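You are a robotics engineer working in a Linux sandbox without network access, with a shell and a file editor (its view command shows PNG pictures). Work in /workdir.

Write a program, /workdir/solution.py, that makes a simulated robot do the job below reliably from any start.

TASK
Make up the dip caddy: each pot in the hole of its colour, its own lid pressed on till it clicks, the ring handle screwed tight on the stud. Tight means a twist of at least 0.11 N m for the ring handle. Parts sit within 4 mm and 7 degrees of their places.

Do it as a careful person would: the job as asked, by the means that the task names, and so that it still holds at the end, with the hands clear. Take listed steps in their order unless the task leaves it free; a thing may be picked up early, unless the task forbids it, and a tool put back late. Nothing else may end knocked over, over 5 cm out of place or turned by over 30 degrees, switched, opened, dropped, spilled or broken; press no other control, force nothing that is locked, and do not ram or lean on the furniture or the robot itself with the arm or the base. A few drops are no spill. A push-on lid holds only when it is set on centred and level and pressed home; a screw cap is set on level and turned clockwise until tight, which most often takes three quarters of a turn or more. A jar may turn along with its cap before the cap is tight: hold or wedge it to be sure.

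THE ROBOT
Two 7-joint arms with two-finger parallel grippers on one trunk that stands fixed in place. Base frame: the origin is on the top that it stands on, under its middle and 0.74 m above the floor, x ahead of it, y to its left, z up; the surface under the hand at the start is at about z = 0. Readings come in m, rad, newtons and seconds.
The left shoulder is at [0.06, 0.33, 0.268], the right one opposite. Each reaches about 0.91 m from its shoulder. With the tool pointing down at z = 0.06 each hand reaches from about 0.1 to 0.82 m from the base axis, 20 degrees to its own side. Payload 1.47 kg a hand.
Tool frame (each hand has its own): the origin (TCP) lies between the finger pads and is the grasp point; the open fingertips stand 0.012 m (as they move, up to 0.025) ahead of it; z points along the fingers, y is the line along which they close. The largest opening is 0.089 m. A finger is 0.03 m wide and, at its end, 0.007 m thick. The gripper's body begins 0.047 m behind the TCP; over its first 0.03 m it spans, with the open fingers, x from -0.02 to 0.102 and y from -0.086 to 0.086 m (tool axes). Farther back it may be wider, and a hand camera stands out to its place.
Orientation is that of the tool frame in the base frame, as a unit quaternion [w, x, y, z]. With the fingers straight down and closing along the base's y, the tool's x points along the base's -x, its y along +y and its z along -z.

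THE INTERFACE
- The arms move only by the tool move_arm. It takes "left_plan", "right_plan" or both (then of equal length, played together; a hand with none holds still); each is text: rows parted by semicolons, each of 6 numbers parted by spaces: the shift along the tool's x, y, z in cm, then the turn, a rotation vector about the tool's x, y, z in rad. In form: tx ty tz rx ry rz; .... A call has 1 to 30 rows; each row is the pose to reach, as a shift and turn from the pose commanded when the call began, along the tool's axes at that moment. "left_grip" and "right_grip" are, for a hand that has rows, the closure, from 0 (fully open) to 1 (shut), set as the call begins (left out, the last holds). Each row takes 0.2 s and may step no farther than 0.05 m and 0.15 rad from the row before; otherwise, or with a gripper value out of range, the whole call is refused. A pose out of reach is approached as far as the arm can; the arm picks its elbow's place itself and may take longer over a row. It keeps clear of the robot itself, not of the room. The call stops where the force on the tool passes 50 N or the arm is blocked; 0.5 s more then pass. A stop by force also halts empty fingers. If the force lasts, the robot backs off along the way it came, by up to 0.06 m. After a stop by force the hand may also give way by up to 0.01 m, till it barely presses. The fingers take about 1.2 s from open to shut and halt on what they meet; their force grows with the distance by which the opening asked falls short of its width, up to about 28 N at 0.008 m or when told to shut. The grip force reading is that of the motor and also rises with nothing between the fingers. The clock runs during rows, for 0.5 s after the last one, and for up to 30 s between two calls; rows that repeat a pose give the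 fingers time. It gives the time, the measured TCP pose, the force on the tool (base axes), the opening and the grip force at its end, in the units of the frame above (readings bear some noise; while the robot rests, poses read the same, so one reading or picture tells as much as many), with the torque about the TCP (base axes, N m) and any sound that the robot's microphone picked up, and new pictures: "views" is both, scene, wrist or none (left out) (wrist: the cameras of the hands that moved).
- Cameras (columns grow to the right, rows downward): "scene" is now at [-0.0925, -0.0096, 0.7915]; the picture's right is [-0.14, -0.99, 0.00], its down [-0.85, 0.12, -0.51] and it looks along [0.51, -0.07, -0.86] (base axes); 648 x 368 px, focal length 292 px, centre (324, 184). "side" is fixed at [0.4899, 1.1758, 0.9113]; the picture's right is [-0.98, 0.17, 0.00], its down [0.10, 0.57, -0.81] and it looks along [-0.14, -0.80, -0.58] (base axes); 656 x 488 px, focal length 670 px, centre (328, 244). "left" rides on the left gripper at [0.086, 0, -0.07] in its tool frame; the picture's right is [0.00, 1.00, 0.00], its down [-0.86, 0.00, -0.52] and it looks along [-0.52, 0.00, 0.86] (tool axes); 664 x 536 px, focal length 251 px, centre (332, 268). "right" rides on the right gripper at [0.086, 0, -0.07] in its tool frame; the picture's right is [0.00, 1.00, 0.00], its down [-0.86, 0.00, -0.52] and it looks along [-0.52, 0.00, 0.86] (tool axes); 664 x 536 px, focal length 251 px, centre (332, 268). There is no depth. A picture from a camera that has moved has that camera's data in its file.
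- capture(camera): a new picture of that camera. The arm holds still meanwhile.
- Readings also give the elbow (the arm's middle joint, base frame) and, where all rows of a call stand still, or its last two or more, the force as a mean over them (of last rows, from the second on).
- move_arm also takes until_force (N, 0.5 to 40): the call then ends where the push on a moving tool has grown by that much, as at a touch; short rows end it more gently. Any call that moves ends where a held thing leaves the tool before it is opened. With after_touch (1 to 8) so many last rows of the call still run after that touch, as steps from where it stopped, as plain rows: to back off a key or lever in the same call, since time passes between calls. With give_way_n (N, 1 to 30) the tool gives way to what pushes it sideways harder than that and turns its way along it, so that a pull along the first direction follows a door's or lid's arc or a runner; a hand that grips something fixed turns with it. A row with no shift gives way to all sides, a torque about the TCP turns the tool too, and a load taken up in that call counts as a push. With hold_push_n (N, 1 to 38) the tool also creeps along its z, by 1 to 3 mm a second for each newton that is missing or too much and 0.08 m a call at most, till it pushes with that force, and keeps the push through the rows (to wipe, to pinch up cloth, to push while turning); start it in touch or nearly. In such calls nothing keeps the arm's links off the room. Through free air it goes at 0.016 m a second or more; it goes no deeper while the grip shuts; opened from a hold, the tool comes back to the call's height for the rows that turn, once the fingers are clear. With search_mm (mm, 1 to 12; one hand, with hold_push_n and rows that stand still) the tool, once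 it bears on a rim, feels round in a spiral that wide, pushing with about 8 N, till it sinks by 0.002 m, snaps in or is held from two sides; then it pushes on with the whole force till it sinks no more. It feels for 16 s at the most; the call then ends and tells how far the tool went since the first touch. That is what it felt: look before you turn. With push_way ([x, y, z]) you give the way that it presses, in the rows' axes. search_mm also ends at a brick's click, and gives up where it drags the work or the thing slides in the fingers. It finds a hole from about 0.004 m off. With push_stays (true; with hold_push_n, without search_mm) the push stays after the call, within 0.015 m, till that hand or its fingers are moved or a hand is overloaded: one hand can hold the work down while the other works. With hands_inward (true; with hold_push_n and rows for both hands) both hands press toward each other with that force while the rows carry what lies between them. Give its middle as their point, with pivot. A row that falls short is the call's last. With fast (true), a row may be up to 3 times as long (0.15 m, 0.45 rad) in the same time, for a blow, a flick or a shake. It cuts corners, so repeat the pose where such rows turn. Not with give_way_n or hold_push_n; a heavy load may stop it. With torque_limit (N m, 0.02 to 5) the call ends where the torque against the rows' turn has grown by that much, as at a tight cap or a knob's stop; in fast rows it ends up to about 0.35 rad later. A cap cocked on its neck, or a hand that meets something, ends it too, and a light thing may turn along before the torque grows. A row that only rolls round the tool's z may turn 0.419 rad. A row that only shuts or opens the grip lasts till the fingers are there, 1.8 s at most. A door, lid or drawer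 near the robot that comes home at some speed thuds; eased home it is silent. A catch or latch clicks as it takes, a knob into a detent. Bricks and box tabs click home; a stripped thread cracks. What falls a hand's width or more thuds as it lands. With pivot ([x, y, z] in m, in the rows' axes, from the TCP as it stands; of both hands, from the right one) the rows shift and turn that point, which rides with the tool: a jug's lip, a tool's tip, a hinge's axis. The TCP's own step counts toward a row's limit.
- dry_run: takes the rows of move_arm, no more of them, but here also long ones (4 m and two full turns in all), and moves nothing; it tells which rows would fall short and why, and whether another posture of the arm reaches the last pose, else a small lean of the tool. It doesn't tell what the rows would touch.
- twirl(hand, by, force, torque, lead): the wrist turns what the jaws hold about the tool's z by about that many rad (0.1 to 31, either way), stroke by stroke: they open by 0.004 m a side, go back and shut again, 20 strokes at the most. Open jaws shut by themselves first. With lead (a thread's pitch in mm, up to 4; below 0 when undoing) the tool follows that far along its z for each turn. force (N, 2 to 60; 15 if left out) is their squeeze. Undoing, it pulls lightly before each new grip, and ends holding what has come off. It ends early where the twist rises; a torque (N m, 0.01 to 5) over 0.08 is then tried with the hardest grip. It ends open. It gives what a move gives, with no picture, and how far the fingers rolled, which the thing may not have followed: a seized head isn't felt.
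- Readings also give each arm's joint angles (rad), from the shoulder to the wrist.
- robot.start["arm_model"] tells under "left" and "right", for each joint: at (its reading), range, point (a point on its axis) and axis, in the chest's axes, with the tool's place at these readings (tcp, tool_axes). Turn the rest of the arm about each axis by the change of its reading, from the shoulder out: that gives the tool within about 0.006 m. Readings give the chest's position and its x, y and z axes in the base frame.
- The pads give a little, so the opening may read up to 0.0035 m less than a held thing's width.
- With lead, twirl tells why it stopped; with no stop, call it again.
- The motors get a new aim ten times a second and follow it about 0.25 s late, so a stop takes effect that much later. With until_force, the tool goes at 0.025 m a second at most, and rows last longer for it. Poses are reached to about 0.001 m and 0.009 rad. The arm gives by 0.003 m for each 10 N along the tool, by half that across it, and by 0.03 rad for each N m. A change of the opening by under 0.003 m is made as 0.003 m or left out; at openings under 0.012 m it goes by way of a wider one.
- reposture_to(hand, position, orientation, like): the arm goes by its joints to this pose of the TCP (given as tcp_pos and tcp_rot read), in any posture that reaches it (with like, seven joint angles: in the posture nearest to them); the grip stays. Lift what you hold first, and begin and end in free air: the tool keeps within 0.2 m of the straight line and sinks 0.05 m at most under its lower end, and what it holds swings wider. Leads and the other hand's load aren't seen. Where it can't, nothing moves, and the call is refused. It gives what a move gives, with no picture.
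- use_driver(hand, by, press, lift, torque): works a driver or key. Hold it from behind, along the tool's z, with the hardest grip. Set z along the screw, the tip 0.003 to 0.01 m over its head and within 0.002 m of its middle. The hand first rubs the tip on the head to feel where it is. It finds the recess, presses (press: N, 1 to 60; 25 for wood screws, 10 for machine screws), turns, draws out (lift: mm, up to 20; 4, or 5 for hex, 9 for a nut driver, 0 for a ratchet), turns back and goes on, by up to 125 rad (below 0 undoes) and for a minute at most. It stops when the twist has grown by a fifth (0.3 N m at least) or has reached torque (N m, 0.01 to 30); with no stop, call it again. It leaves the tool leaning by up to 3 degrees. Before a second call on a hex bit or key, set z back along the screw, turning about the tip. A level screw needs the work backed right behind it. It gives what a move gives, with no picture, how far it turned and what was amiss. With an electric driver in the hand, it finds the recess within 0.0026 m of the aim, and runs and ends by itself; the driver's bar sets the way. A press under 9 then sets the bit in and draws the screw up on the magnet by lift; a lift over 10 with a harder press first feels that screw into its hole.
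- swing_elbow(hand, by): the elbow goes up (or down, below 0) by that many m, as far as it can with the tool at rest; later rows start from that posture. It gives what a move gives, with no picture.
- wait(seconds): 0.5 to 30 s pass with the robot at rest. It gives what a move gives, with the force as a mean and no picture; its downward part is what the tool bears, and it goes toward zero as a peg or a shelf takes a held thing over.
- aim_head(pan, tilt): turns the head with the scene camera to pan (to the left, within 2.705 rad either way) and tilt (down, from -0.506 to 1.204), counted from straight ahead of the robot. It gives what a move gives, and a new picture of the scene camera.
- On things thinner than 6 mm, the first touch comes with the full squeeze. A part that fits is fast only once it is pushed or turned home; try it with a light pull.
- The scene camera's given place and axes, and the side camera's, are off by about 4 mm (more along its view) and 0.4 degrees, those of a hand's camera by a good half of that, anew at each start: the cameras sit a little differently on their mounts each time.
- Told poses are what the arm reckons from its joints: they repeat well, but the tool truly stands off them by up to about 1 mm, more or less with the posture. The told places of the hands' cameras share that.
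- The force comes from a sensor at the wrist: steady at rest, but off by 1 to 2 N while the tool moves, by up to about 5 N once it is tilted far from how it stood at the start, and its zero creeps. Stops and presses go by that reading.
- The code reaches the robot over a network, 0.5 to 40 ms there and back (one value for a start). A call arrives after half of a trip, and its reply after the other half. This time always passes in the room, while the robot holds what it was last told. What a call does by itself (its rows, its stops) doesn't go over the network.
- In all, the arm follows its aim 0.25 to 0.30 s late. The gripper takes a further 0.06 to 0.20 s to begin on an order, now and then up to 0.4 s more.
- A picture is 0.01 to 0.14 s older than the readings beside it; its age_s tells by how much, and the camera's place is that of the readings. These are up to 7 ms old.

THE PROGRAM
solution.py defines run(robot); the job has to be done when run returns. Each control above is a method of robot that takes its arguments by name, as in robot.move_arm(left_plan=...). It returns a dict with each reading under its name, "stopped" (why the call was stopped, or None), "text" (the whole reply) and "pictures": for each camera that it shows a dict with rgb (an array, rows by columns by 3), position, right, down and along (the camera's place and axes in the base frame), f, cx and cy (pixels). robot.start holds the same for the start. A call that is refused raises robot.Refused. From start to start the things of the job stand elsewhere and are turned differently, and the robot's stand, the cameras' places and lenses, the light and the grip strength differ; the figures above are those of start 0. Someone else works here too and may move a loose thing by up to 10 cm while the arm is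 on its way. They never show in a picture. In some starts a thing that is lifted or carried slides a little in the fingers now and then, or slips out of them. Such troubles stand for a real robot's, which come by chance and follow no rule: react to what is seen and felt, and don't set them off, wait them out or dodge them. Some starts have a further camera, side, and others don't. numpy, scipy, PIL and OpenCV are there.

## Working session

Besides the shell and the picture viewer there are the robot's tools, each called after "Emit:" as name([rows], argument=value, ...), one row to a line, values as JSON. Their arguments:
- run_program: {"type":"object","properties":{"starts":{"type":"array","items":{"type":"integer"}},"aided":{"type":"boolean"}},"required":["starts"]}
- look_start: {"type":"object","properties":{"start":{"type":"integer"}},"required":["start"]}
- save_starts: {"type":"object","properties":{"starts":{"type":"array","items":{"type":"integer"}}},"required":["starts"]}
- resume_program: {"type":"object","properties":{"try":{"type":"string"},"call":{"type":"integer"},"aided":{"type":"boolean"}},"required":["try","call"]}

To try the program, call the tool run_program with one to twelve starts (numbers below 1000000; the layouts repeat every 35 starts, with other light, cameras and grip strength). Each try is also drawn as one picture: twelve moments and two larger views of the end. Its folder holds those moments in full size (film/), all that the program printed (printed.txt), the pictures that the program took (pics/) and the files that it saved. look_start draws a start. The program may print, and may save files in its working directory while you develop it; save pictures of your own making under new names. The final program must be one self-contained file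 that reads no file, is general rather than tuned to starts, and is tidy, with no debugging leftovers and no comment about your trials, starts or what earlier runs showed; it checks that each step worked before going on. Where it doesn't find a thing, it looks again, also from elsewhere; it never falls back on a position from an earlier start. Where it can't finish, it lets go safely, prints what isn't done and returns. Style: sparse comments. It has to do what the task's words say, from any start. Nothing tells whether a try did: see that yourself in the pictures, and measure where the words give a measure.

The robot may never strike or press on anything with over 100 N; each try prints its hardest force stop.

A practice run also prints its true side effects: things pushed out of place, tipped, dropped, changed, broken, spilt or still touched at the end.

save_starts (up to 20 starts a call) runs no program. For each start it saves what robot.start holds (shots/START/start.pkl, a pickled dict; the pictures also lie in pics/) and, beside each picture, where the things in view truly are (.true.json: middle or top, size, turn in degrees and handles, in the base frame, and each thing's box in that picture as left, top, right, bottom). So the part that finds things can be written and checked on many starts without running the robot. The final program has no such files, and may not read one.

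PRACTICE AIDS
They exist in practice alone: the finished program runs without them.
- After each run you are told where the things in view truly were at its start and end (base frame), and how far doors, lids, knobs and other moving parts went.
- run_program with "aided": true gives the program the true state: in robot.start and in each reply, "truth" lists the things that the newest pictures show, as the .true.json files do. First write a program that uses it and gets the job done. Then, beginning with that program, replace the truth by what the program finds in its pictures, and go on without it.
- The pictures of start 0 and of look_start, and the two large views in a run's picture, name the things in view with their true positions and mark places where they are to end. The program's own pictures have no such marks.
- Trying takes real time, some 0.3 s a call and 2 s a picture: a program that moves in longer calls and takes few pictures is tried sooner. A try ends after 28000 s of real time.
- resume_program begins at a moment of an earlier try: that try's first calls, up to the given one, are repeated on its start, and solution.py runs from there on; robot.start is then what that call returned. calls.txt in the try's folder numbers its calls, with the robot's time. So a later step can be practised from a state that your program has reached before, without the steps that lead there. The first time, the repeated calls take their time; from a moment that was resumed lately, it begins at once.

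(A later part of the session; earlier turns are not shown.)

```bash
cd /workdir && ls dev dev/src && wc -l dev/src/*.py && cat dev/build.py && cat dev/src/a_scene.py
```

```text
dev:
base0.py
build.py
cam.py
data.py
errs.py
geo.py
h0.npy
lay.py
layouts.png
ld.py
m.jpg
m2.jpg
mont.py
mounts.pkl
replay.py
scenes0.jpg
scenes1.jpg
scenes2.jpg
sheet.py
src
src_bak1
sum.sh
vis.py

dev/src:
a_scene.py
b_vision.py
c_motion.py
d_job.py
x_truth.py
y_debug.py
z_log.py
  192 dev/src/a_scene.py
  538 dev/src/b_vision.py
  327 dev/src/c_motion.py
  490 dev/src/d_job.py
   60 dev/src/x_truth.py
   47 dev/src/y_debug.py
   86 dev/src/z_log.py
 1740 total
import sys
mode=sys.argv[1]
parts={'aided':['a_scene','c_motion','d_job','x_truth','y_debug'],'log':['a_scene','b_vision','c_motion','d_job','y_debug','z_log'],'final':['a_scene','b_vision','c_motion','d_job']}[mode]
src=''.join(open(f'/workdir/dev/src/{p}.py').read() for p in parts)
if len(sys.argv)>2: src+=open(sys.argv[2]).read()
open('/workdir/solution.py','w').write(src); compile(src,'solution.py','exec'); print(mode,len(src.splitlines()),'lines')
"""Make up the dip caddy: pots into their holes, lids pressed on, the ring handle screwed tight."""
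import copy
import itertools
from dataclasses import dataclass, field, replace

import cv2
import numpy as np
from scipy import ndimage
from scipy.optimize import least_squares, linear_sum_assignment
from scipy.spatial.transform import Rotation

COLOURS = ("white", "red", "green", "orange", "brown", "yellow")

# Sizes of the parts, m.
POT_R, POT_H, DIP_R, DIP_H = 0.0245, 0.040, 0.0227, 0.0378
LID_R, LID_H, LID_EDGE = 0.0277, 0.010, 0.0083
CADDY_HALF, CADDY_TOP, HOLE_FLOOR = np.array([0.092, 0.128]), 0.0243, 0.006
HOLES = np.array([(x, y) for x in (0.044, -0.044) for y in (0.08, 0.0, -0.08)])
HOLE_R, COLLAR_R = 0.0234, 0.0306
LID_RESTING, LID_HOME = 0.041, 0.039
STUD_R, STUD_TOP, KNOB_RESTING = 0.0045, 0.037, 0.029
KNOB_R, KNOB_H, SHAFT_R = 0.0158, 0.0163, 0.003
RING_R, WIRE_R, RING_AT, HANDLE_H, HANDLE_DROOP = 0.0215, 0.0027, 0.101, 0.126, np.radians(7)
LEAFLET_HALF, LEAFLET_H, LEAFLET_LEAN = np.array([0.097, 0.21]), 0.265, np.radians(63)

SHOULDERS = {"left": np.array([0.06, 0.33, 0.268]), "right": np.array([0.06, -0.33, 0.268])}
UP = np.array([0.0, 0.0, 1.0])


class Trouble(Exception):
    """A step did not work."""


class Blocked(Trouble):
    """An arm did not get where it was sent."""


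class Moved(Trouble):
    """A part is not where it was seen."""


def unit(angle):
    return np.stack([np.cos(angle), np.sin(angle), np.zeros_like(angle)], -1)


def wrap(angle):
    return (angle + np.pi) % (2 * np.pi) - np.pi


def turned(xy, angle):
    c, s = np.cos(angle), np.sin(angle)
    return np.asarray(xy) @ np.array([[c, s], [-s, c]])


def to_world(pose, xy, z):
    """Points given in the frame of a thing at pose (x, y, yaw)."""
    flat = turned(xy, pose[2]) + pose[:2]
    return np.concatenate([flat, np.broadcast_to(z, flat.shape[:-1])[..., None]], -1)


def to_local(pose, points):
    return turned(np.asarray(points)[..., :2] - pose[:2], -pose[2])


def cylinder_gap(points, centre, radius, top):
    aside = np.hypot(points[..., 0] - centre[0], points[..., 1] - centre[1]) - radius
    return np.maximum(aside, points[..., 2] - top)


def box_gap(points, pose, half, top):
    aside = np.abs(to_local(pose, points)) - half
    flat = np.linalg.norm(np.maximum(aside, 0), axis=-1) + np.minimum(aside.max(-1), 0)
    return np.maximum(flat, points[..., 2] - top)


def rod_gap(points, start, end, radius):
    way = np.subtract(end, start)
    share = np.clip((points - start) @ way / (way @ way), 0, 1)
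    return np.linalg.norm(points - start - share[..., None] * way, axis=-1) - radius


@dataclass(eq=False)
class Part:
    """A pot, a lid or the handle. Its foot is the middle of its underside."""
    kind: str
    colour: str = "ring"
    foot: np.ndarray = None
    yaw: float = 0.0
    lying: bool = False
    done: bool = False
    missed_at: list = field(default_factory=list)

    def __str__(self):
        return f"the {self.colour} {self.kind}"

    @property
    def radius(self):
        return {"pot": POT_R, "lid": LID_R, "handle": KNOB_R}[self.kind]

    @property
    def height(self):
        return {"pot": POT_H, "lid": LID_H, "handle": HANDLE_H}[self.kind]

    @property
    def axis(self):
        if not self.lying:
            return UP
        return unit(self.yaw) * np.cos(HANDLE_DROOP) - UP * np.sin(HANDLE_DROOP)

    @property
    def section(self):
        """Two directions across the axis; the first is level."""
        level = unit(self.yaw + np.pi / 2)
        return np.array([level, np.cross(self.axis, level)])

    def spheres(self):
        """The room that the part needs while carried, as rows of x, y, z, radius; it may slide down in the fingers."""
        if self.kind == "handle":
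            along = np.array([0.01, 0.04, 0.06, RING_AT])
            return np.c_[self.foot + along[:, None] * self.axis, [0.017, 0.005, 0.005, 0.025]]
        rim = self.foot - 0.008 * UP + self.radius * unit(np.linspace(0, 2 * np.pi, 12, endpoint=False))
        return np.c_[rim, np.zeros(len(rim))]

    def solid(self):
        """The corners of a prism round the part."""
        rim = unit(np.linspace(0, 2 * np.pi, 16, endpoint=False))[:, :2] @ self.section
        top = max(self.radius, RING_R + WIRE_R) * rim + self.height * self.axis
        return self.foot + np.vstack([self.radius * rim, top])

    def gap(self, points):
        if self.lying:
            return rod_gap(points, self.foot + 0.01 * self.axis, self.foot + RING_AT * self.axis, 0.025)
        radius = max(self.radius, 0.025 if self.kind == "handle" else 0)
        return cylinder_gap(points, self.foot, radius, self.foot[2] + self.height)


class Scene:
    """Where the things are, as far as they have been seen."""

    def __init__(self):
        self.pots = {colour: Part("pot", colour) for colour in COLOURS}
        self.lids = {colour: Part("lid", colour) for colour in COLOURS}
        self.handle = Part("handle", lying=True)
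        self.parts = [*self.pots.values(), *self.lids.values(), self.handle]
        self.caddy = None
        self.holes = {}
        self.leaflet = None

    def set_caddy(self, pose):
        for part in self.parts:
            if part.foot is not None and self.on_caddy(part.foot):
                part.foot = to_world(pose, to_local(self.caddy, part.foot), part.foot[2])
        self.caddy = pose

    def hole(self, colour):
        return to_world(self.caddy, self.holes[colour], HOLE_FLOOR)

    def on_caddy(self, points):
        return (np.abs(to_local(self.caddy, points)) < CADDY_HALF).all(-1)

    def in_place(self, part):
        """Whether a pot stands in its hole, or a lid lies over it."""
        return part.foot is not None and np.linalg.norm((part.foot - self.hole(part.colour))[:2]) < 0.0055

    def furniture_gap(self, points):
        """Distance to the leaflet and to the wall behind it, less a margin."""
        if self.leaflet is None:
            return np.maximum(0.36 - points[..., 0], points[..., 2] - LEAFLET_H)
        ahead = to_local(self.leaflet, points)[..., 0] + LEAFLET_HALF[0]
        face = points[..., 2] * np.cos(LEAFLET_LEAN) - ahead * np.sin(LEAFLET_LEAN)
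        leaflet = np.maximum(box_gap(points, self.leaflet, LEAFLET_HALF, LEAFLET_H), face) - 0.008
        return np.minimum(leaflet, self.leaflet[0] + LEAFLET_HALF[0] + 0.01 - points[..., 0])

    @staticmethod
    def robot_gap(points):
        """Distance to the arms' columns and the head's mast."""
        gaps = [cylinder_gap(points, (0.005, 0), 0.052, 0.08),
                box_gap(points, np.array([-0.015, 0, 0]), (0.09, 0.025), 0.11),
                rod_gap(points, (0, 0, 0.1), (-0.12, 0, 0.75), 0.022)]
        for shoulder in SHOULDERS.values():
            gaps += [cylinder_gap(points, shoulder, 0.063, 0.012), cylinder_gap(points, shoulder, 0.047, 0.32),
                     box_gap(points, np.array([shoulder[0] - 0.06, shoulder[1], 0]), (0.035, 0.028), 0.06)]
        return np.min(gaps, 0)

    def gap(self, points, skip=()):
        """Distance from each point to the nearest thing other than the table."""
        gaps = [self.furniture_gap(points), self.robot_gap(points)]
        if self.caddy is not None:
            gaps += [box_gap(points, self.caddy, CADDY_HALF, CADDY_TOP),
                     cylinder_gap(points, self.caddy, STUD_R, STUD_TOP)]
        gaps += [part.gap(points) for part in self.parts if part.foot is not None and part not in skip]
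        return np.min(gaps, 0)
```

```bash
cd /workdir && cat dev/src/c_motion.py
```

```text
# A state of a hand is (x, y, z, heading, pitch): the fingers close along a level line, the camera
# stands out towards the heading, and a positive pitch tips the fingers towards the heading.
PITCHES = np.radians([0, -12, 12, -24, 24, 36, 48])
HOVER = 0.06
WRIST = 0.247


def frame(state):
    """The tool's axes as columns, for one state or for rows of them."""
    heading, pitch = np.asarray(state)[..., 3], np.asarray(state)[..., 4, None]
    ahead = unit(heading)
    return np.stack([ahead * np.cos(pitch) + UP * np.sin(pitch), unit(heading - np.pi / 2),
                     ahead * np.sin(pitch) - UP * np.cos(pitch)], -1)


def state_for(point, in_tool, heading, pitch):
    """The state that brings a point of the tool frame to a point of the base frame."""
    state = np.array([0, 0, 0, heading, pitch], float)
    state[:3] = point - frame(state) @ in_tool
    return state


def shifted(state, shift):
    return state + np.r_[shift, 0, 0]


def raised(state, height):
    return shifted(state, UP * height)


def tip_ahead(width):
    return np.interp(width, [0.01, 0.03, 0.05, 0.06, 0.075, 0.089], [0.025, 0.0245, 0.0225, 0.0207, 0.017, 0.012])


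def pinch_state(point, width, heading, pitch):
    """Fingers shut to width on an upright thing, with their lowest edge as high as point."""
    slope = abs(np.sin(pitch))
    inset = min(0.015, 0.0015 / max(slope, 1e-6))
    on_tip = np.array([-np.sign(pitch) * (0.015 - inset), 0, tip_ahead(width)])
    return state_for(point + UP * inset * slope, on_tip, heading, pitch)


def hand_spheres(width):
    """The fingers, and the rest of the hand, as rows of x, y, z, radius in the tool frame."""
    tip, half = tip_ahead(width), width / 2
    fingers = [(x, side * (half + thick), tip - back, 0) for x in np.linspace(-0.015, 0.015, 5) for side in (-1, 1)
               for back, thick in ((0, 0), (0, 0.007), (0.014, 0.013), (0.038, 0.028))]
    body = [(x, y * (half + 0.042), z, 0) for x in (-0.02, 0.02) for y in np.linspace(-1, 1, 7) for z in (-0.047, -0.077)]
    body += [(x, y, z, 0) for x in (0.05, 0.076, 0.102) for y in (-0.025, 0, 0.025) for z in (-0.047, -0.075, -0.1)]
    body += [(0, y, -0.11, 0.04) for y in (-0.025, 0.025)] + [(0, 0, z, 0.05) for z in (-0.16, -0.21, -0.26)]
    return np.array(fingers), np.array(body)


def between(start, end, step, turn=0.12):
    """States from just after start to end along a straight line."""
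    count = max(np.linalg.norm(end[:3] - start[:3]) / step, np.linalg.norm(end[3:] - start[3:]) / turn, 1)
    return np.linspace(start, end, int(np.ceil(count)) + 1)[1:]


def thinned(start, path, step, turn):
    """As few states of a dense path as keep the steps within the limits and the corners in place."""
    path = np.vstack([start, path])
    kept, last = [], 0
    for i in range(1, len(path) - 1):
        way = path[i + 1] - path[last]
        share = (i - last) / (i + 1 - last)
        bend = np.linalg.norm(np.cross(path[i, :3] - path[last, :3], way[:3])) / (np.linalg.norm(way[:3]) + 1e-9)
        if np.linalg.norm(way[:3]) > step or np.linalg.norm(way[3:]) > turn or bend * share > 0.003:
            kept.append(i)
            last = i
    return path[kept + [len(path) - 1]]


class Link:
    """The robot with its newest readings and the sounds heard."""

    def __init__(self, robot):
        self.robot = robot
        self.readings = dict(robot.start)
        self.sounds = []

    def call(self, control, **arguments):
        try:
            reply = getattr(self.robot, control)(**arguments)
        except self.robot.Refused as refusal:
            raise Trouble(f"{control} was refused: {refusal}") from refusal
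        self.readings.update(reply)
        if reply.get("heard"):
            self.sounds.append(str(reply["heard"]))
        return reply


class Arm:
    def __init__(self, name, link, scene):
        self.name, self.link, self.scene = name, link, scene
        self.side = 1 if name == "left" else -1
        self.shoulder = SHOULDERS[name]
        self.load = None
        self.load_foot = None
        self.load_pitch = self.load_spin = self.width_asked = 0.0
        self.load_spheres = np.zeros((0, 4))
        self.parked = False
        self.hopeless = set()
        self.failures = []
        self.heading = self.bearing(self.position) + self.side * self.read("joint angles")[6]

    def read(self, what):
        return np.array(self.link.readings[f"{self.name}_{what}"], float)

    @property
    def position(self):
        return self.read("tcp_pos")

    @property
    def axes(self):
        return Rotation.from_quat(np.roll(self.read("tcp_rot"), -1)).as_matrix()

    @property
    def width(self):
        return float(self.read("width"))

    @property
    def state(self):
        axes = self.axes
        heading = self.heading + wrap(np.arctan2(axes[0, 1], -axes[1, 1]) - self.heading)
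        return np.r_[self.position, heading, np.arctan2(axes[:, 2] @ unit(heading), -axes[2, 2])]

    def bearing(self, point):
        return np.arctan2(point[1] - self.shoulder[1], point[0] - self.shoulder[0])

    def to_polar(self, state):
        bearing = self.bearing(state)
        return np.array([np.hypot(*(state[:2] - self.shoulder[:2])), bearing, state[2], state[3] - bearing, state[4]])

    def from_polar(self, polar):
        reach, bearing, z, twist, pitch = np.asarray(polar).T
        return np.stack([self.shoulder[0] + reach * np.cos(bearing), self.shoulder[1] + reach * np.sin(bearing),
                         z, bearing + twist, pitch], -1)

    def headings(self, point, step=15, through=0.0):
        """Headings that the wrist's range allows over a point."""
        bearing = self.bearing(point)
        twists = wrap(through - bearing) + np.radians(np.arange(-360, 361, step))
        return bearing + twists[np.abs(twists) <= np.radians(200)]

    def strain(self, state):
        """How awkward a state is for the arm; infinite where it is out of reach."""
        wrist = state[:3] - WRIST * frame(state)[:, 2]
        near, far = np.hypot(*(wrist - self.shoulder)[:2]), np.linalg.norm(wrist - self.shoulder)
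        other = np.hypot(*(wrist - self.shoulder * (1, -1, 1))[:2])
        if near < 0.188 or far > 0.715 or other < 0.14:
            return np.inf
        twist = abs(state[3] - self.bearing(state))
        failures = sum(np.hypot(*(state - other)[:2]) < 0.025 and abs(state[3] - other[3]) < 0.6 for other in self.failures)
        return (0.15 * twist + 1.2 * max(twist - 2.0, 0) + failures
                + 8 * (max(0.24 - near, 0) + max(far - 0.58, 0) + max(0.24 - other, 0)))

    def clearance(self, path, width=None, skip=(), load=None):
        """The least distance between the arm and the room along a path."""
        path = np.atleast_2d(path)
        fingers, body = hand_spheres(self.width if width is None else width)
        spheres = np.vstack([body, fingers, self.load_spheres if load is None else load])
        axes = frame(path)
        points = path[:, None, :3] + np.einsum("nij,kj->nki", axes, spheres[:, :3])
        wrist = path[:, :3] - WRIST * axes[:, :, 2]
        inward = self.shoulder + 0.15 * UP - wrist
        inward /= np.linalg.norm(inward, axis=1, keepdims=True)
        forearm = wrist[:, None] + inward[:, None] * np.array([0.076, 0.15, 0.23])[:, None]
        return min((self.scene.gap(points, skip) - spheres[:, 3]).min(),
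                   (points[:, :len(body), 2] - body[:, 3]).min() - 0.005,
                   self.scene.furniture_gap(forearm).min() - 0.06, forearm[..., 2].min() - 0.07)

    def routes(self, start, goal, width=None, skip=(), load=None):
        """Paths that swing round the arm's column and keep clear of the room, the short ones first."""
        margin = min(0.01, *(self.clearance(end, width, skip, load) - 0.002 for end in (start, goal)))
        a, b = self.to_polar(start), self.to_polar(goal)
        paths = []
        for level, hub in itertools.product((0, 0.12, 0.17, 0.24, 0.31), (None, 0.3, 0.4, 0.22)):
            if 0 < level <= min(a[2], b[2]):
                continue
            high = [np.r_[end[:2], max(end[2], level), end[3:]] for end in (a, b)]
            inner = [np.r_[hub, end[1:]] for end in high if hub]
            corners = [a, high[0], *inner, high[1], b]
            legs = [np.linspace(p, q, 2 + int(np.linalg.norm((q - p) * (1, 0.6, 1, 0.25, 0.25)) / 0.006))[1:]
                    for p, q in zip(corners, corners[1:]) if np.any(p != q)]
            paths.append(self.from_polar(np.vstack(legs or [b[None]])))
        for path in sorted(paths, key=len):
            if self.clearance(path[::-3], width, skip, load) >= margin:
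                yield path

    def rows(self, path):
        axes, previous, rows = self.axes, np.zeros(3), []
        for state in path:
            turn = Rotation.from_matrix(axes.T @ frame(state)).as_rotvec()
            other = turn * (1 - 2 * np.pi / max(np.linalg.norm(turn), 1e-9))
            previous = min(turn, other, key=lambda option: np.linalg.norm(option - previous))
            rows.append(" ".join(f"{value:.4f}" for value in (*(100 * (state[:3] - self.position) @ axes), *previous)))
        return {f"{self.name}_plan": "; ".join(rows)}

    def rehearse(self, *paths):
        """What a dry run has against these paths, played one after the other; empty if nothing."""
        rows = thinned(self.state, np.vstack(paths), 0.15, 0.6)
        if len(rows) > 30:
            rows = rows[np.linspace(0, len(rows) - 1, 30).round().astype(int)]
        try:
            text = self.link.robot.dry_run(**self.rows(rows))["text"]
        except self.link.robot.Refused as refusal:
            return str(refusal)
        return text if "fall short" in text else ""

    def plan(self, goal, then=(), start=None, after=(), **hand):
        """A path to goal from which the paths of then can be played, or None."""
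        end = tuple(np.round(then[-1][-1] if then else goal, 3))
        if end in self.hopeless:
            return None
        for path in itertools.islice(self.routes(self.state if start is None else start, goal, **hand), 4):
            objection = self.rehearse(*after, path, *then)
            if not objection:
                return path
            if "no clear posture" in objection:
                self.hopeless.add(end)
                break
        return None

    def nearest(self, path):
        turn = np.abs(wrap(path[:, 3:] - self.state[3:])).sum(1)
        return np.argmin(np.linalg.norm(path[:, :3] - self.position, axis=1) + 0.05 * turn)

    def follow(self, path, **options):
        """Plays a path and tells why it stopped early, if it did."""
        self.parked = False
        for first in range(0, len(path), 30):
            rows = path[first:first + 30]
            reply = self.link.call("move_arm", **self.rows(rows), **options)
            self.heading = rows[self.nearest(rows), 3]
            self.feel_load()
            if reply["stopped"]:
                return reply["stopped"]
        return None

    def feel_load(self):
        if self.load and self.width < self.width_asked + 0.001:
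            part = self.load
            self.forget_load()
            raise Moved(f"{part} slipped out of the fingers")

    def misses(self, state, shift=0.004, turn=0.05):
        error = self.state - state
        return np.linalg.norm(error[:3]) > shift or np.abs(error[3:]).max() > turn

    def travel(self, path, retrace=True):
        """Plays a path to its end, or else goes back the way it came."""
        step, start = 0.028 if self.load else 0.042, self.state
        stopped = self.follow(thinned(start, path, step, 0.125))
        if not stopped and self.misses(path[-1]) and not self.misses(path[-1], 0.015, 0.1):
            stopped = self.follow(path[-1:])
        if stopped or self.misses(path[-1]):
            self.failures.append(path[-1])
            if retrace:
                back = np.vstack([start, path])[self.nearest(path)::-1]
                self.follow(thinned(self.state, np.vstack([between(self.state, back[0], 0.006, 0.03), back]), step, 0.125))
            raise Blocked(f"the {self.name} hand did not get there: {stopped or 'it fell short'}")

    def slide(self, goal):
        self.travel(between(self.state, goal, 0.006, 0.03), retrace=False)

    def go(self, goal, then=(), path=None):
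        """Travels to goal if there is a way; tells whether it got there."""
        path = self.plan(goal, then) if path is None else path
        try:
            if path is not None:
                self.travel(path)
        except Blocked:
            return False
        return path is not None

    def lower(self, goal, force):
        """Goes over goal and down to it, gently at the end; tells whether it touched on the way."""
        over = np.r_[goal[:2], self.position[2], goal[3:]]
        slow = raised(goal, min(0.012, over[2] - goal[2]))
        path = np.vstack([between(self.state, over, 0.005), between(over, slow, 0.005), between(slow, goal, 0.0015)])
        stopped = self.follow(path, until_force=force)
        touched = "as much as was asked" in (stopped or "")
        if not touched and (stopped or self.misses(goal)):
            self.failures.append(goal)
            raise Blocked(f"the {self.name} hand did not get down: {stopped or 'it fell short'}")
        return touched

    def nudge(self, shift):
        """A small step from the commanded pose, which keeps up a push."""
        row = " ".join(f"{value:.4f}" for value in 100 * shift @ self.axes) + " 0 0 0"
        return self.link.call("move_arm", **{f"{self.name}_plan": row})["stopped"]

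    def twist(self, angle, step=0.15, rest=0, **options):
        """Rolls the tool clockwise about its own axis, from the commanded pose."""
        turns = list(np.linspace(0, angle, int(np.ceil(abs(angle) / step)) + 1)[1:]) + [angle] * rest
        start = self.state[3]
        plan = "; ".join(f"0 0 0 0 0 {turn:.4f}" for turn in turns)
        stopped = self.link.call("move_arm", **{f"{self.name}_plan": plan}, **options)["stopped"]
        self.heading = start - angle / 2
        return stopped

    def grip(self, width):
        self.width_asked, closure = width, float(np.clip(1 - width / 0.089, 0, 1))
        self.link.call("move_arm", **{f"{self.name}_plan": "0 0 0 0 0 0", f"{self.name}_grip": closure})
        return self.width

    def take(self, part, pitch):
        """Notes that the fingers hold a part, which is upright when the tool has this pitch."""
        spheres = part.spheres()
        self.load, self.load_pitch = part, pitch
        self.load_spin = self.state[3] - part.yaw
        self.load_foot = (part.foot - self.position) @ self.axes
        self.load_spheres = np.c_[(spheres[:, :3] - self.position) @ self.axes, spheres[:, 3]]
        part.foot = None

    def forget_load(self):
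        self.load, self.load_spheres = None, np.zeros((0, 4))

    def park(self):
        """Swings the arm out to its own side, where it leaves the table to the other arm and the head."""
        if not self.parked:
            self.parked = any(self.go(self.from_polar([reach, self.side * 1.4, 0.27, 0, 0])) for reach in (0.52, 0.42, 0.32))
        if not self.parked:
            raise Trouble(f"the {self.name} arm finds no way out to its side")
```

```bash
cd /workdir && sed -n 1,420p dev/src/d_job.py
```

```text
# Openings of the fingers, m: before the grip, on the thing, and as asked for in the grip.
OPENINGS = {"pot": (0.063, 0.048, 0.0445), "lid": (0.070, 0.055, 0.048),
            "shaft": (0.046, 0.008, 0.0), "ring": (0.04, 0.006, 0.0)}
# How much too high a part may come to rest and still be in its seat.
SEATED = {"pot": 0.005, "lid": 0.0028, "handle": 0.004}
PRESS_OPENING, PRESS_LIMIT = 0.016, 42.0
THREAD_PITCH, TIGHT = 0.00125, 0.25


@dataclass
class Grasp:
    arm: Arm
    state: np.ndarray
    put_pitch: float
    hold: str


class Job:
    def __init__(self, robot):
        self.link = Link(robot)
        self.scene = Scene()
        self.arms = [Arm(name, self.link, self.scene) for name in SHOULDERS]
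        self.eyes = Eyes(self.link, self.scene)
        self.viewpoints = itertools.cycle([(0.27, 0.0, 0.0), (0.42, 0.4, 0.4), (0.34, -0.25, -0.4)])

    # Looking

    def use(self, arm):
        for other in self.arms:
            if other is not arm:
                other.park()

    def survey(self):
        """Pictures of the whole table from both hands and the head, each time from other places."""
        reach, turn, pan = next(self.viewpoints)
        pictures = []
        for arm in self.arms:
            self.use(arm)
            for bearing in (-0.9, 0.0, 0.9, 1.8):
                if arm.go(arm.from_polar([reach, arm.side * (bearing + turn), 0.36, 0, 0.2])):
                    pictures.append(self.eyes.look(arm))
            arm.park()
        return pictures + [self.eyes.look_down(pan)]

    def view_caddy(self, arm):
        """Close pictures of the caddy from three sides."""
        self.use(arm)
        pictures = []
        for twist, height in ((-1.6, 0.15), (0.0, 0.11), (1.6, 0.17), (-0.8, 0.22), (0.8, 0.22)):
            heading = arm.bearing(self.scene.caddy) + arm.side * twist
            polar = arm.to_polar(np.r_[self.scene.caddy[:2] - 0.04 * unit(heading)[:2], height, heading, 0])
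            polar[0] = np.clip(polar[0], 0.26, 0.62)
            goal = arm.from_polar(polar)
            if len(pictures) < 3 and arm.clearance(goal) > 0.015 and arm.go(goal):
                pictures.append(self.eyes.look(arm))
        return pictures

    def get_bearings(self):
        """Finds the caddy, sets the cameras right by it, and then finds the parts."""
        for arm in self.arms:
            arm.slide(raised(arm.state, max(0.33 - arm.position[2], 0)))
        pictures = self.survey()
        self.eyes.locate_caddy(pictures)
        self.eyes.locate_leaflet(pictures)
        for arm in self.arms[::-1]:
            pictures = self.view_caddy(arm) + pictures
            self.eyes.calibrate(arm.name, pictures)
        self.eyes.calibrate("scene", pictures)
        self.eyes.locate_leaflet(pictures)
        self.eyes.read_collars(pictures)
        self.eyes.take_stock(pictures)

    def search(self, part):
        if part.foot is None:
            pictures = self.survey()
            self.eyes.locate_caddy(pictures)
            self.eyes.take_stock(pictures)
        if part.foot is None:
            raise Trouble(f"{part} is nowhere to be seen")

    # Choosing how to take and put things

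    def grasps(self, part, stand_up=False):
        if part.kind != "handle":
            point = part.foot + UP * (0.022 if part.kind == "pot" else 0.0015)
            return [Grasp(arm, pinch_state(point, OPENINGS[part.kind][1], heading, pitch), pitch, part.kind)
                    for arm in self.arms for heading in arm.headings(point) for pitch in PITCHES]
        if not part.lying:
            return [Grasp(arm, np.r_[part.foot + HANDLE_H * UP, heading, 0], 0.0, "ring")
                    for arm in self.arms for heading in arm.headings(part.foot, 180, part.yaw)]
        point = part.foot + 0.049 * part.axis - 0.0075 * UP
        if stand_up:
            return [Grasp(arm, pinch_state(point, 0.008, heading, pitch), pitch - np.pi / 2 - HANDLE_DROOP, "shaft")
                    for arm in self.arms for heading in arm.headings(point, 360, part.yaw + np.pi)
                    for pitch in np.radians([48, 55])]
        return [Grasp(arm, pinch_state(point, 0.008, heading, pitch), pitch, "shaft")
                for arm in self.arms for heading in arm.headings(point, 180, part.yaw) for pitch in PITCHES]

    @staticmethod
    def rated(arm, state, margin, **hand):
        """The cost of a state: awkward for the arm, leaning or close to other things."""
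        strain = arm.strain(state) + arm.strain(raised(state, HOVER))
        if np.isinf(strain):
            return np.inf
        room = arm.clearance([state, raised(state, HOVER / 2), raised(state, HOVER)], **hand)
        return strain / 2 + 60 * max(0.012 - room, 0) if room >= margin else np.inf

    def puts(self, arm, part, targets, in_tool, pitch, spin, width):
        """States that set a held part on one of the targets (foot, yaw or None), each with its cost."""
        options = []
        for rank, (target, yaw) in enumerate(targets):
            step = 20 if yaw is None else 360 if part.lying else 180
            for heading in arm.headings(target, step, (yaw or 0) + spin):
                state = state_for(target, in_tool, heading, pitch)
                cost = self.rated(arm, state, 0.001, width=width, skip=(part, self.scene.pots.get(part.colour)),
                                  load=np.zeros((0, 4)))
                if np.isfinite(cost):
                    options.append((cost + 0.1 * rank, state, target))
        return sorted(options, key=lambda option: option[0])

    def free_spots(self, near, goal, room):
        """Bare places on the table, handy for the arm that works best at goal and close to near."""
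        worker = min(self.arms, key=lambda arm: arm.strain(np.r_[goal[:2], 0.1, arm.bearing(goal), 0]))
        grid = np.mgrid[0.12:0.6:0.02, -0.5:0.51:0.02].reshape(2, -1).T + (0, self.scene.caddy[1])
        spots = np.c_[grid, np.zeros(len(grid))]
        gap = np.minimum(self.scene.gap(spots - UP), self.scene.furniture_gap(spots) - 0.02)
        reaches = np.array([np.hypot(*(grid - shoulder[:2]).T) for shoulder in (*SHOULDERS.values(), np.zeros(2))])
        reach = np.hypot(*(grid - worker.shoulder[:2]).T)
        cost = (np.hypot(*(grid - near[:2]).T) + np.hypot(*(grid - goal[:2]).T)
                + 10 * (np.maximum(room - gap, 0) + np.maximum(0.27 - reaches.min(0), 0) + np.maximum(reach - 0.52, 0)))
        chosen = []
        for index in np.argsort(cost):
            if gap[index] > room - 0.025 and 0.22 < reach[index] < 0.64 and len(chosen) < 8 \
                    and all(np.linalg.norm(spots[index] - other) > 0.08 for other in chosen):
                chosen.append(spots[index])
        return chosen

    # Taking and putting

    def pick(self, part, targets, stand_up=False):
        """Takes a part in a way that lets it be put on one of the targets; gives the arm, or None."""
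        options, put_costs = [], {}
        for grasp in self.grasps(part, stand_up):
            arm, width = grasp.arm, OPENINGS[grasp.hold][0]
            cost = self.rated(arm, grasp.state, 0.003, width=width, skip=(part,))
            cost += 2.5 * max(abs(grasp.state[4]), abs(grasp.put_pitch))
            spin = np.pi * (part.lying and np.cos(grasp.state[3] - part.yaw) < 0)
            key = arm, grasp.state[4], spin
            if np.isfinite(cost) and key not in put_costs:
                in_tool = (part.foot - grasp.state[:3]) @ frame(grasp.state)
                put_costs[key] = self.puts(arm, part, targets, in_tool, grasp.put_pitch, spin, width)
            if np.isfinite(cost) and put_costs[key]:
                options.append((cost + put_costs[key][0][0] + 0.15 * arm.parked, grasp, put_costs[key]))
        options.sort(key=lambda option: option[0])
        for arm in dict.fromkeys(grasp.arm for _, grasp, _ in options):
            self.use(arm)
            for _, grasp, puts in [option for option in options if option[1].arm is arm][:60]:
                if self.approach(part, grasp, puts):
                    self.grab(part, grasp)
                    return arm
        return None

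    def approach(self, part, grasp, puts):
        """Goes over a grasp, provided that the part can be carried from there to one of the puts."""
        arm, opening = grasp.arm, OPENINGS[grasp.hold][0]
        puts = [put for _, put, _ in puts if tuple(np.round(put, 3)) not in arm.hopeless]
        hover, spheres = raised(grasp.state, HOVER), part.spheres()
        down = between(hover, grasp.state, 0.01)
        path = arm.plan(hover, then=[down], width=opening) if puts else None
        if path is None:
            return False
        load = np.c_[(spheres[:, :3] - grasp.state[:3]) @ frame(grasp.state), spheres[:, 3]]
        if all(arm.plan(self.over(put), then=[between(self.over(put), put, 0.01)], start=hover,
                        after=[path, down, hover[None]], width=opening, skip=(part,), load=load) is None
               for put in puts[:10:2]):
            return False
        if abs(arm.width - opening) > 0.003:
            arm.grip(opening)
        return arm.go(hover, path=path)

    def grab(self, part, grasp):
        """Looks at the part from above the grasp, goes down, shuts the fingers and lifts it."""
        arm, (_, size, squeeze) = grasp.arm, OPENINGS[grasp.hold]
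        before, yaw = part.foot, part.yaw
        if not self.eyes.find(part, self.eyes.look(arm)):
            arm.failures.append(grasp.state)
            raise Moved(f"{part} is not below the hand")
        spin = wrap(part.yaw - yaw)
        if np.linalg.norm(part.foot - before) > 0.01 or abs(spin) > 0.3:
            raise Moved(f"{part} is not where it was")
        state = np.r_[part.foot[:2] + turned(grasp.state[:2] - before[:2], spin),
                      grasp.state[2] + part.foot[2] - before[2], grasp.state[3] + spin, grasp.state[4]]
        fits = arm.clearance(state, skip=(part,)) > 0.0015 and not (arm.lower(state, 4.0) and arm.misses(state, 0.002))
        if not fits or abs(arm.grip(squeeze) - size) > 0.0025:
            arm.failures.append(state)
            arm.grip(OPENINGS[grasp.hold][0])
            raise Moved(f"the fingers did not {'shut on' if fits else 'get round'} {part}")
        arm.take(part, grasp.put_pitch)
        arm.slide(raised(state, HOVER))

    @staticmethod
    def over(put):
        return raised(put, 0.05)

    def carry(self, arm, targets):
        """Brings the load over one of the targets, and tells which."""
        part = arm.load
        puts = self.puts(arm, part, targets, arm.load_foot, arm.load_pitch, arm.load_spin, arm.width + 0.014)
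        puts.sort(key=lambda put: put[0] + 0.1 * abs(arm.to_polar(put[1])[3] - arm.to_polar(arm.state)[3]))
        for _, put, target in puts[:40]:
            if arm.go(self.over(put), then=[between(self.over(put), put, 0.01)]):
                return target
        raise Trouble(f"no way to carry {part} to its place")

    def aim(self, arm, target, through):
        """Carries the load over target(), a place on the caddy, and gives the state that sets it there."""
        for _ in range(4):
            planned = self.carry(arm, [(target(), through and through())])
            self.eyes.check_caddy(self.eyes.look(arm))
            if np.linalg.norm(target() - planned) < 0.01:
                return state_for(target(), arm.load_foot, arm.state[3], arm.load_pitch)
        raise Trouble("the caddy does not stay in place")

    def settle(self, arm, target, through=None):
        """Lowers the load into its seat; where it lands too high, tries again a little to the side."""
        part, state = arm.load, self.aim(arm, target, through)
        if part.kind == "handle":
            self.pass_lids(arm, state)
        for hop in (np.zeros(3), *0.003 * unit(state[3] + np.radians([0, 180, 60, 240, 120, 300]))):
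            touched = arm.lower(shifted(state, hop - 0.006 * UP), 3.0)
            self.trace(f"{part.kind} down", arm, arm.position[2] - state[2])
            if not touched:
                break
            if arm.position[2] < state[2] + SEATED[part.kind]:
                return
            arm.slide(raised(arm.state, 0.004))
        arm.slide(self.over(state))
        raise Trouble(f"{part} does not go into its place")

    @staticmethod
    def pass_lids(arm, seat):
        """The knob barely fits between the middle lids, so it goes down beside the stud and then slides over it."""
        over = raised(seat, STUD_TOP - KNOB_RESTING + 0.0045)
        for entry in (shifted(over, side * 0.022 * unit(seat[3])) for side in (1, -1)):
            down = between(arm.state, entry, 0.01)
            if not arm.rehearse(down) and not arm.lower(entry, 3.0):
                arm.follow(between(arm.state, over, 0.002))
                return

    def let_go(self, arm, opening, rise=HOVER):
        part = arm.load
        part.foot = arm.position + arm.axes @ arm.load_foot
        arm.forget_load()
        arm.grip(opening)
        arm.slide(raised(arm.state, rise))

    def set_on_table(self, arm, targets):
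        part = arm.load
        spot = self.carry(arm, targets)
        self.eyes.look(arm)
        heading = arm.state[3]
        state = state_for(spot, arm.load_foot, heading, arm.load_pitch)
        if not arm.lower(raised(state, -0.012), 2.5) or arm.position[2] > state[2] + 0.014:
            raise Trouble(f"{part} did not come down on the table")
        if part.kind != "handle":
            self.let_go(arm, arm.width + 0.014)
        elif part.lying:
            part.yaw = heading - arm.load_spin
            self.let_go(arm, 0.03)
        else:
            part.yaw = heading + np.pi / 2
            self.let_go(arm, 0.075, 0.11)
        part.foot[2] = spot[2]

    def fetch(self, part, target, through=None):
        """Takes a part for a place on the caddy, by way of the table where no arm can do it at once."""
        for _ in range(8):
            try:
                self.search(part)
                if part.lying:
                    self.stand_up(part)
                    continue
                # What comes off the caddy may be askew, and is levelled on the table first.
                arm = not self.scene.on_caddy(part.foot) and self.pick(part, [(target(), through and through())])
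                if arm:
                    return arm
                spots = [(spot, None) for spot in self.free_spots(part.foot, target(), 0.075)]
                arm = self.pick(part, spots)
                if arm is None:
                    raise Trouble(f"no hand can take {part}")
                self.set_on_table(arm, spots)
            except (Moved, Blocked) as trouble:
                self.note(trouble)
                self.withdraw()
        raise Trouble(f"{part} could not be taken")

    def stand_up(self, handle):
        """Stands the lying handle on its knob, after laying it somewhere better if need be."""
        spots = self.free_spots(handle.foot, self.scene.caddy, 0.08)
        targets = [(spot, None) for spot in spots]
        arm = self.pick(handle, targets, stand_up=True)
        if arm:
            handle.lying = False
            return self.set_on_table(arm, targets)
        options = []
        for spot, yaw in itertools.product(self.free_spots(handle.foot, self.scene.caddy, 0.09), np.radians(range(0, 360, 30))):
            laid = Part("handle", foot=spot - 0.06 * unit(yaw) + KNOB_R * UP, yaw=yaw, lying=True)
            cost = min(self.rated(grasp.arm, grasp.state, 0.012, width=0.03, skip=(handle,))
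                       for grasp in self.grasps(laid, stand_up=True))
            if np.isfinite(cost):
                options.append((cost + np.linalg.norm(spot - handle.foot), laid.foot, yaw))
        targets = [option[1:] for option in sorted(options, key=lambda option: option[0])[:12]]
        arm = self.pick(handle, targets)
        if arm is None:
            raise Trouble(f"no hand can take {handle}")
        self.set_on_table(arm, targets)

    # The three kinds of step

    def seat_pot(self, pot):
        def target():
            # The middle pots go a little outward, to leave the knob room between their lids.
            local = self.scene.holes[pot.colour]
            return to_world(self.scene.caddy, local * (1.025 if local[1] == 0 else 1), HOLE_FLOOR)

        self.search(pot)
        if self.scene.in_place(pot):
            pot.done = True
            return
        arm = self.fetch(pot, target)
        self.settle(arm, target)
        self.let_go(arm, 0.06, 0.05)
        pot.foot[2] = HOLE_FLOOR
        picture = self.eyes.look(arm)
        self.eyes.check_caddy(picture)
        pot.done = self.eyes.find(pot, picture) and self.scene.in_place(pot)
        if not pot.done:
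            raise Trouble(f"{pot} does not sit in its hole")

    def close_pot(self, lid):
        pot = self.scene.pots[lid.colour]

        def target():
            return np.r_[pot.foot[:2], LID_RESTING]

        heard = len(self.link.sounds)
        arm = self.fetch(lid, target)
        self.settle(arm, target)
        self.let_go(arm, 0.068, 0.04)
        lid.foot[2] = LID_RESTING
        self.press(lid, heard)

    def press(self, lid, heard):
        top = lid.foot + LID_H * UP
        options = []
        for arm in self.arms:
            for heading, pitch in itertools.product(arm.headings(top, through=arm.state[3]), PITCHES[:5]):
                state = pinch_state(top, PRESS_OPENING, heading, pitch)
                cost = self.rated(arm, state, 0.003, width=PRESS_OPENING, skip=(lid, self.scene.pots[lid.colour]))
                options.append((cost + 3 * abs(pitch) + 0.5 * arm.parked + 0.3 * min(abs(heading - arm.state[3]), 1),
                                arm, state))
        for cost, arm, state in sorted(options, key=lambda option: option[0])[:40]:
            self.use(arm)
            above = raised(state, 0.035)
            if np.isfinite(cost) and arm.go(above, then=[between(above, raised(state, -0.004), 0.01)]):
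                break
        else:
            raise Trouble(f"no hand can press {lid}")
        picture = self.eyes.look(arm)
        self.eyes.check_caddy(picture)
        if not (self.eyes.find(lid, picture) and self.scene.in_place(lid)):
            raise Trouble(f"{lid} is not on its pot")
        arm.grip(PRESS_OPENING)
        state = pinch_state(np.r_[lid.foot[:2], LID_RESTING + LID_H], PRESS_OPENING, *state[3:])
        rest = arm.read("force")
        arm.lower(raised(state, -0.006), 4.0)
        self.trace("press touch", arm, arm.position[2] - state[2])
        if arm.position[2] > state[2] + SEATED["lid"]:
            raise Trouble(f"{lid} lies askew on its pot")
        pushed = np.zeros(3)
        for _ in range(16):
            force = arm.read("force") - rest
            if self.snapped(heard) or force[2] > PRESS_LIMIT - 3:
                break
            step = np.r_[0.00015 * force[:2], -min(0.0025, (PRESS_LIMIT - force[2]) * 0.0004)]
            pushed += step
            if arm.nudge(step):
                pushed[:] = 0
                break
        self.trace("pressed", arm, arm.position[2] - state[2])
        lid.done = self.snapped(heard)
        lid.foot[2] = LID_HOME if lid.done else LID_RESTING
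        arm.nudge(0.001 * UP - pushed)
        arm.slide(raised(state, 0.035))
        if not lid.done:
            raise Trouble(f"{lid} did not click")

    def snapped(self, since):
        return any("snap" in sound or "click" in sound for sound in self.link.sounds[since:])

    def mount_handle(self, handle):
        def target():
            return np.r_[self.scene.caddy[:2], KNOB_RESTING]

        def lengthwise():
            return self.scene.caddy[2] + np.pi / 2

        arm = self.fetch(handle, target, lengthwise)
        self.eyes.look(arm)
        self.settle(arm, target, lengthwise)
        self.screw(arm, handle)

    def screw(self, arm, handle):
        seat, turned_so_far = arm.state, 0.0
        middle = min(arm.headings(seat, 180, seat[3] + np.pi / 2), key=lambda h: abs(h - arm.bearing(seat)))
        handle.foot = np.r_[self.scene.caddy[:2], KNOB_RESTING]
        arm.forget_load()
        for _ in range(14):
```

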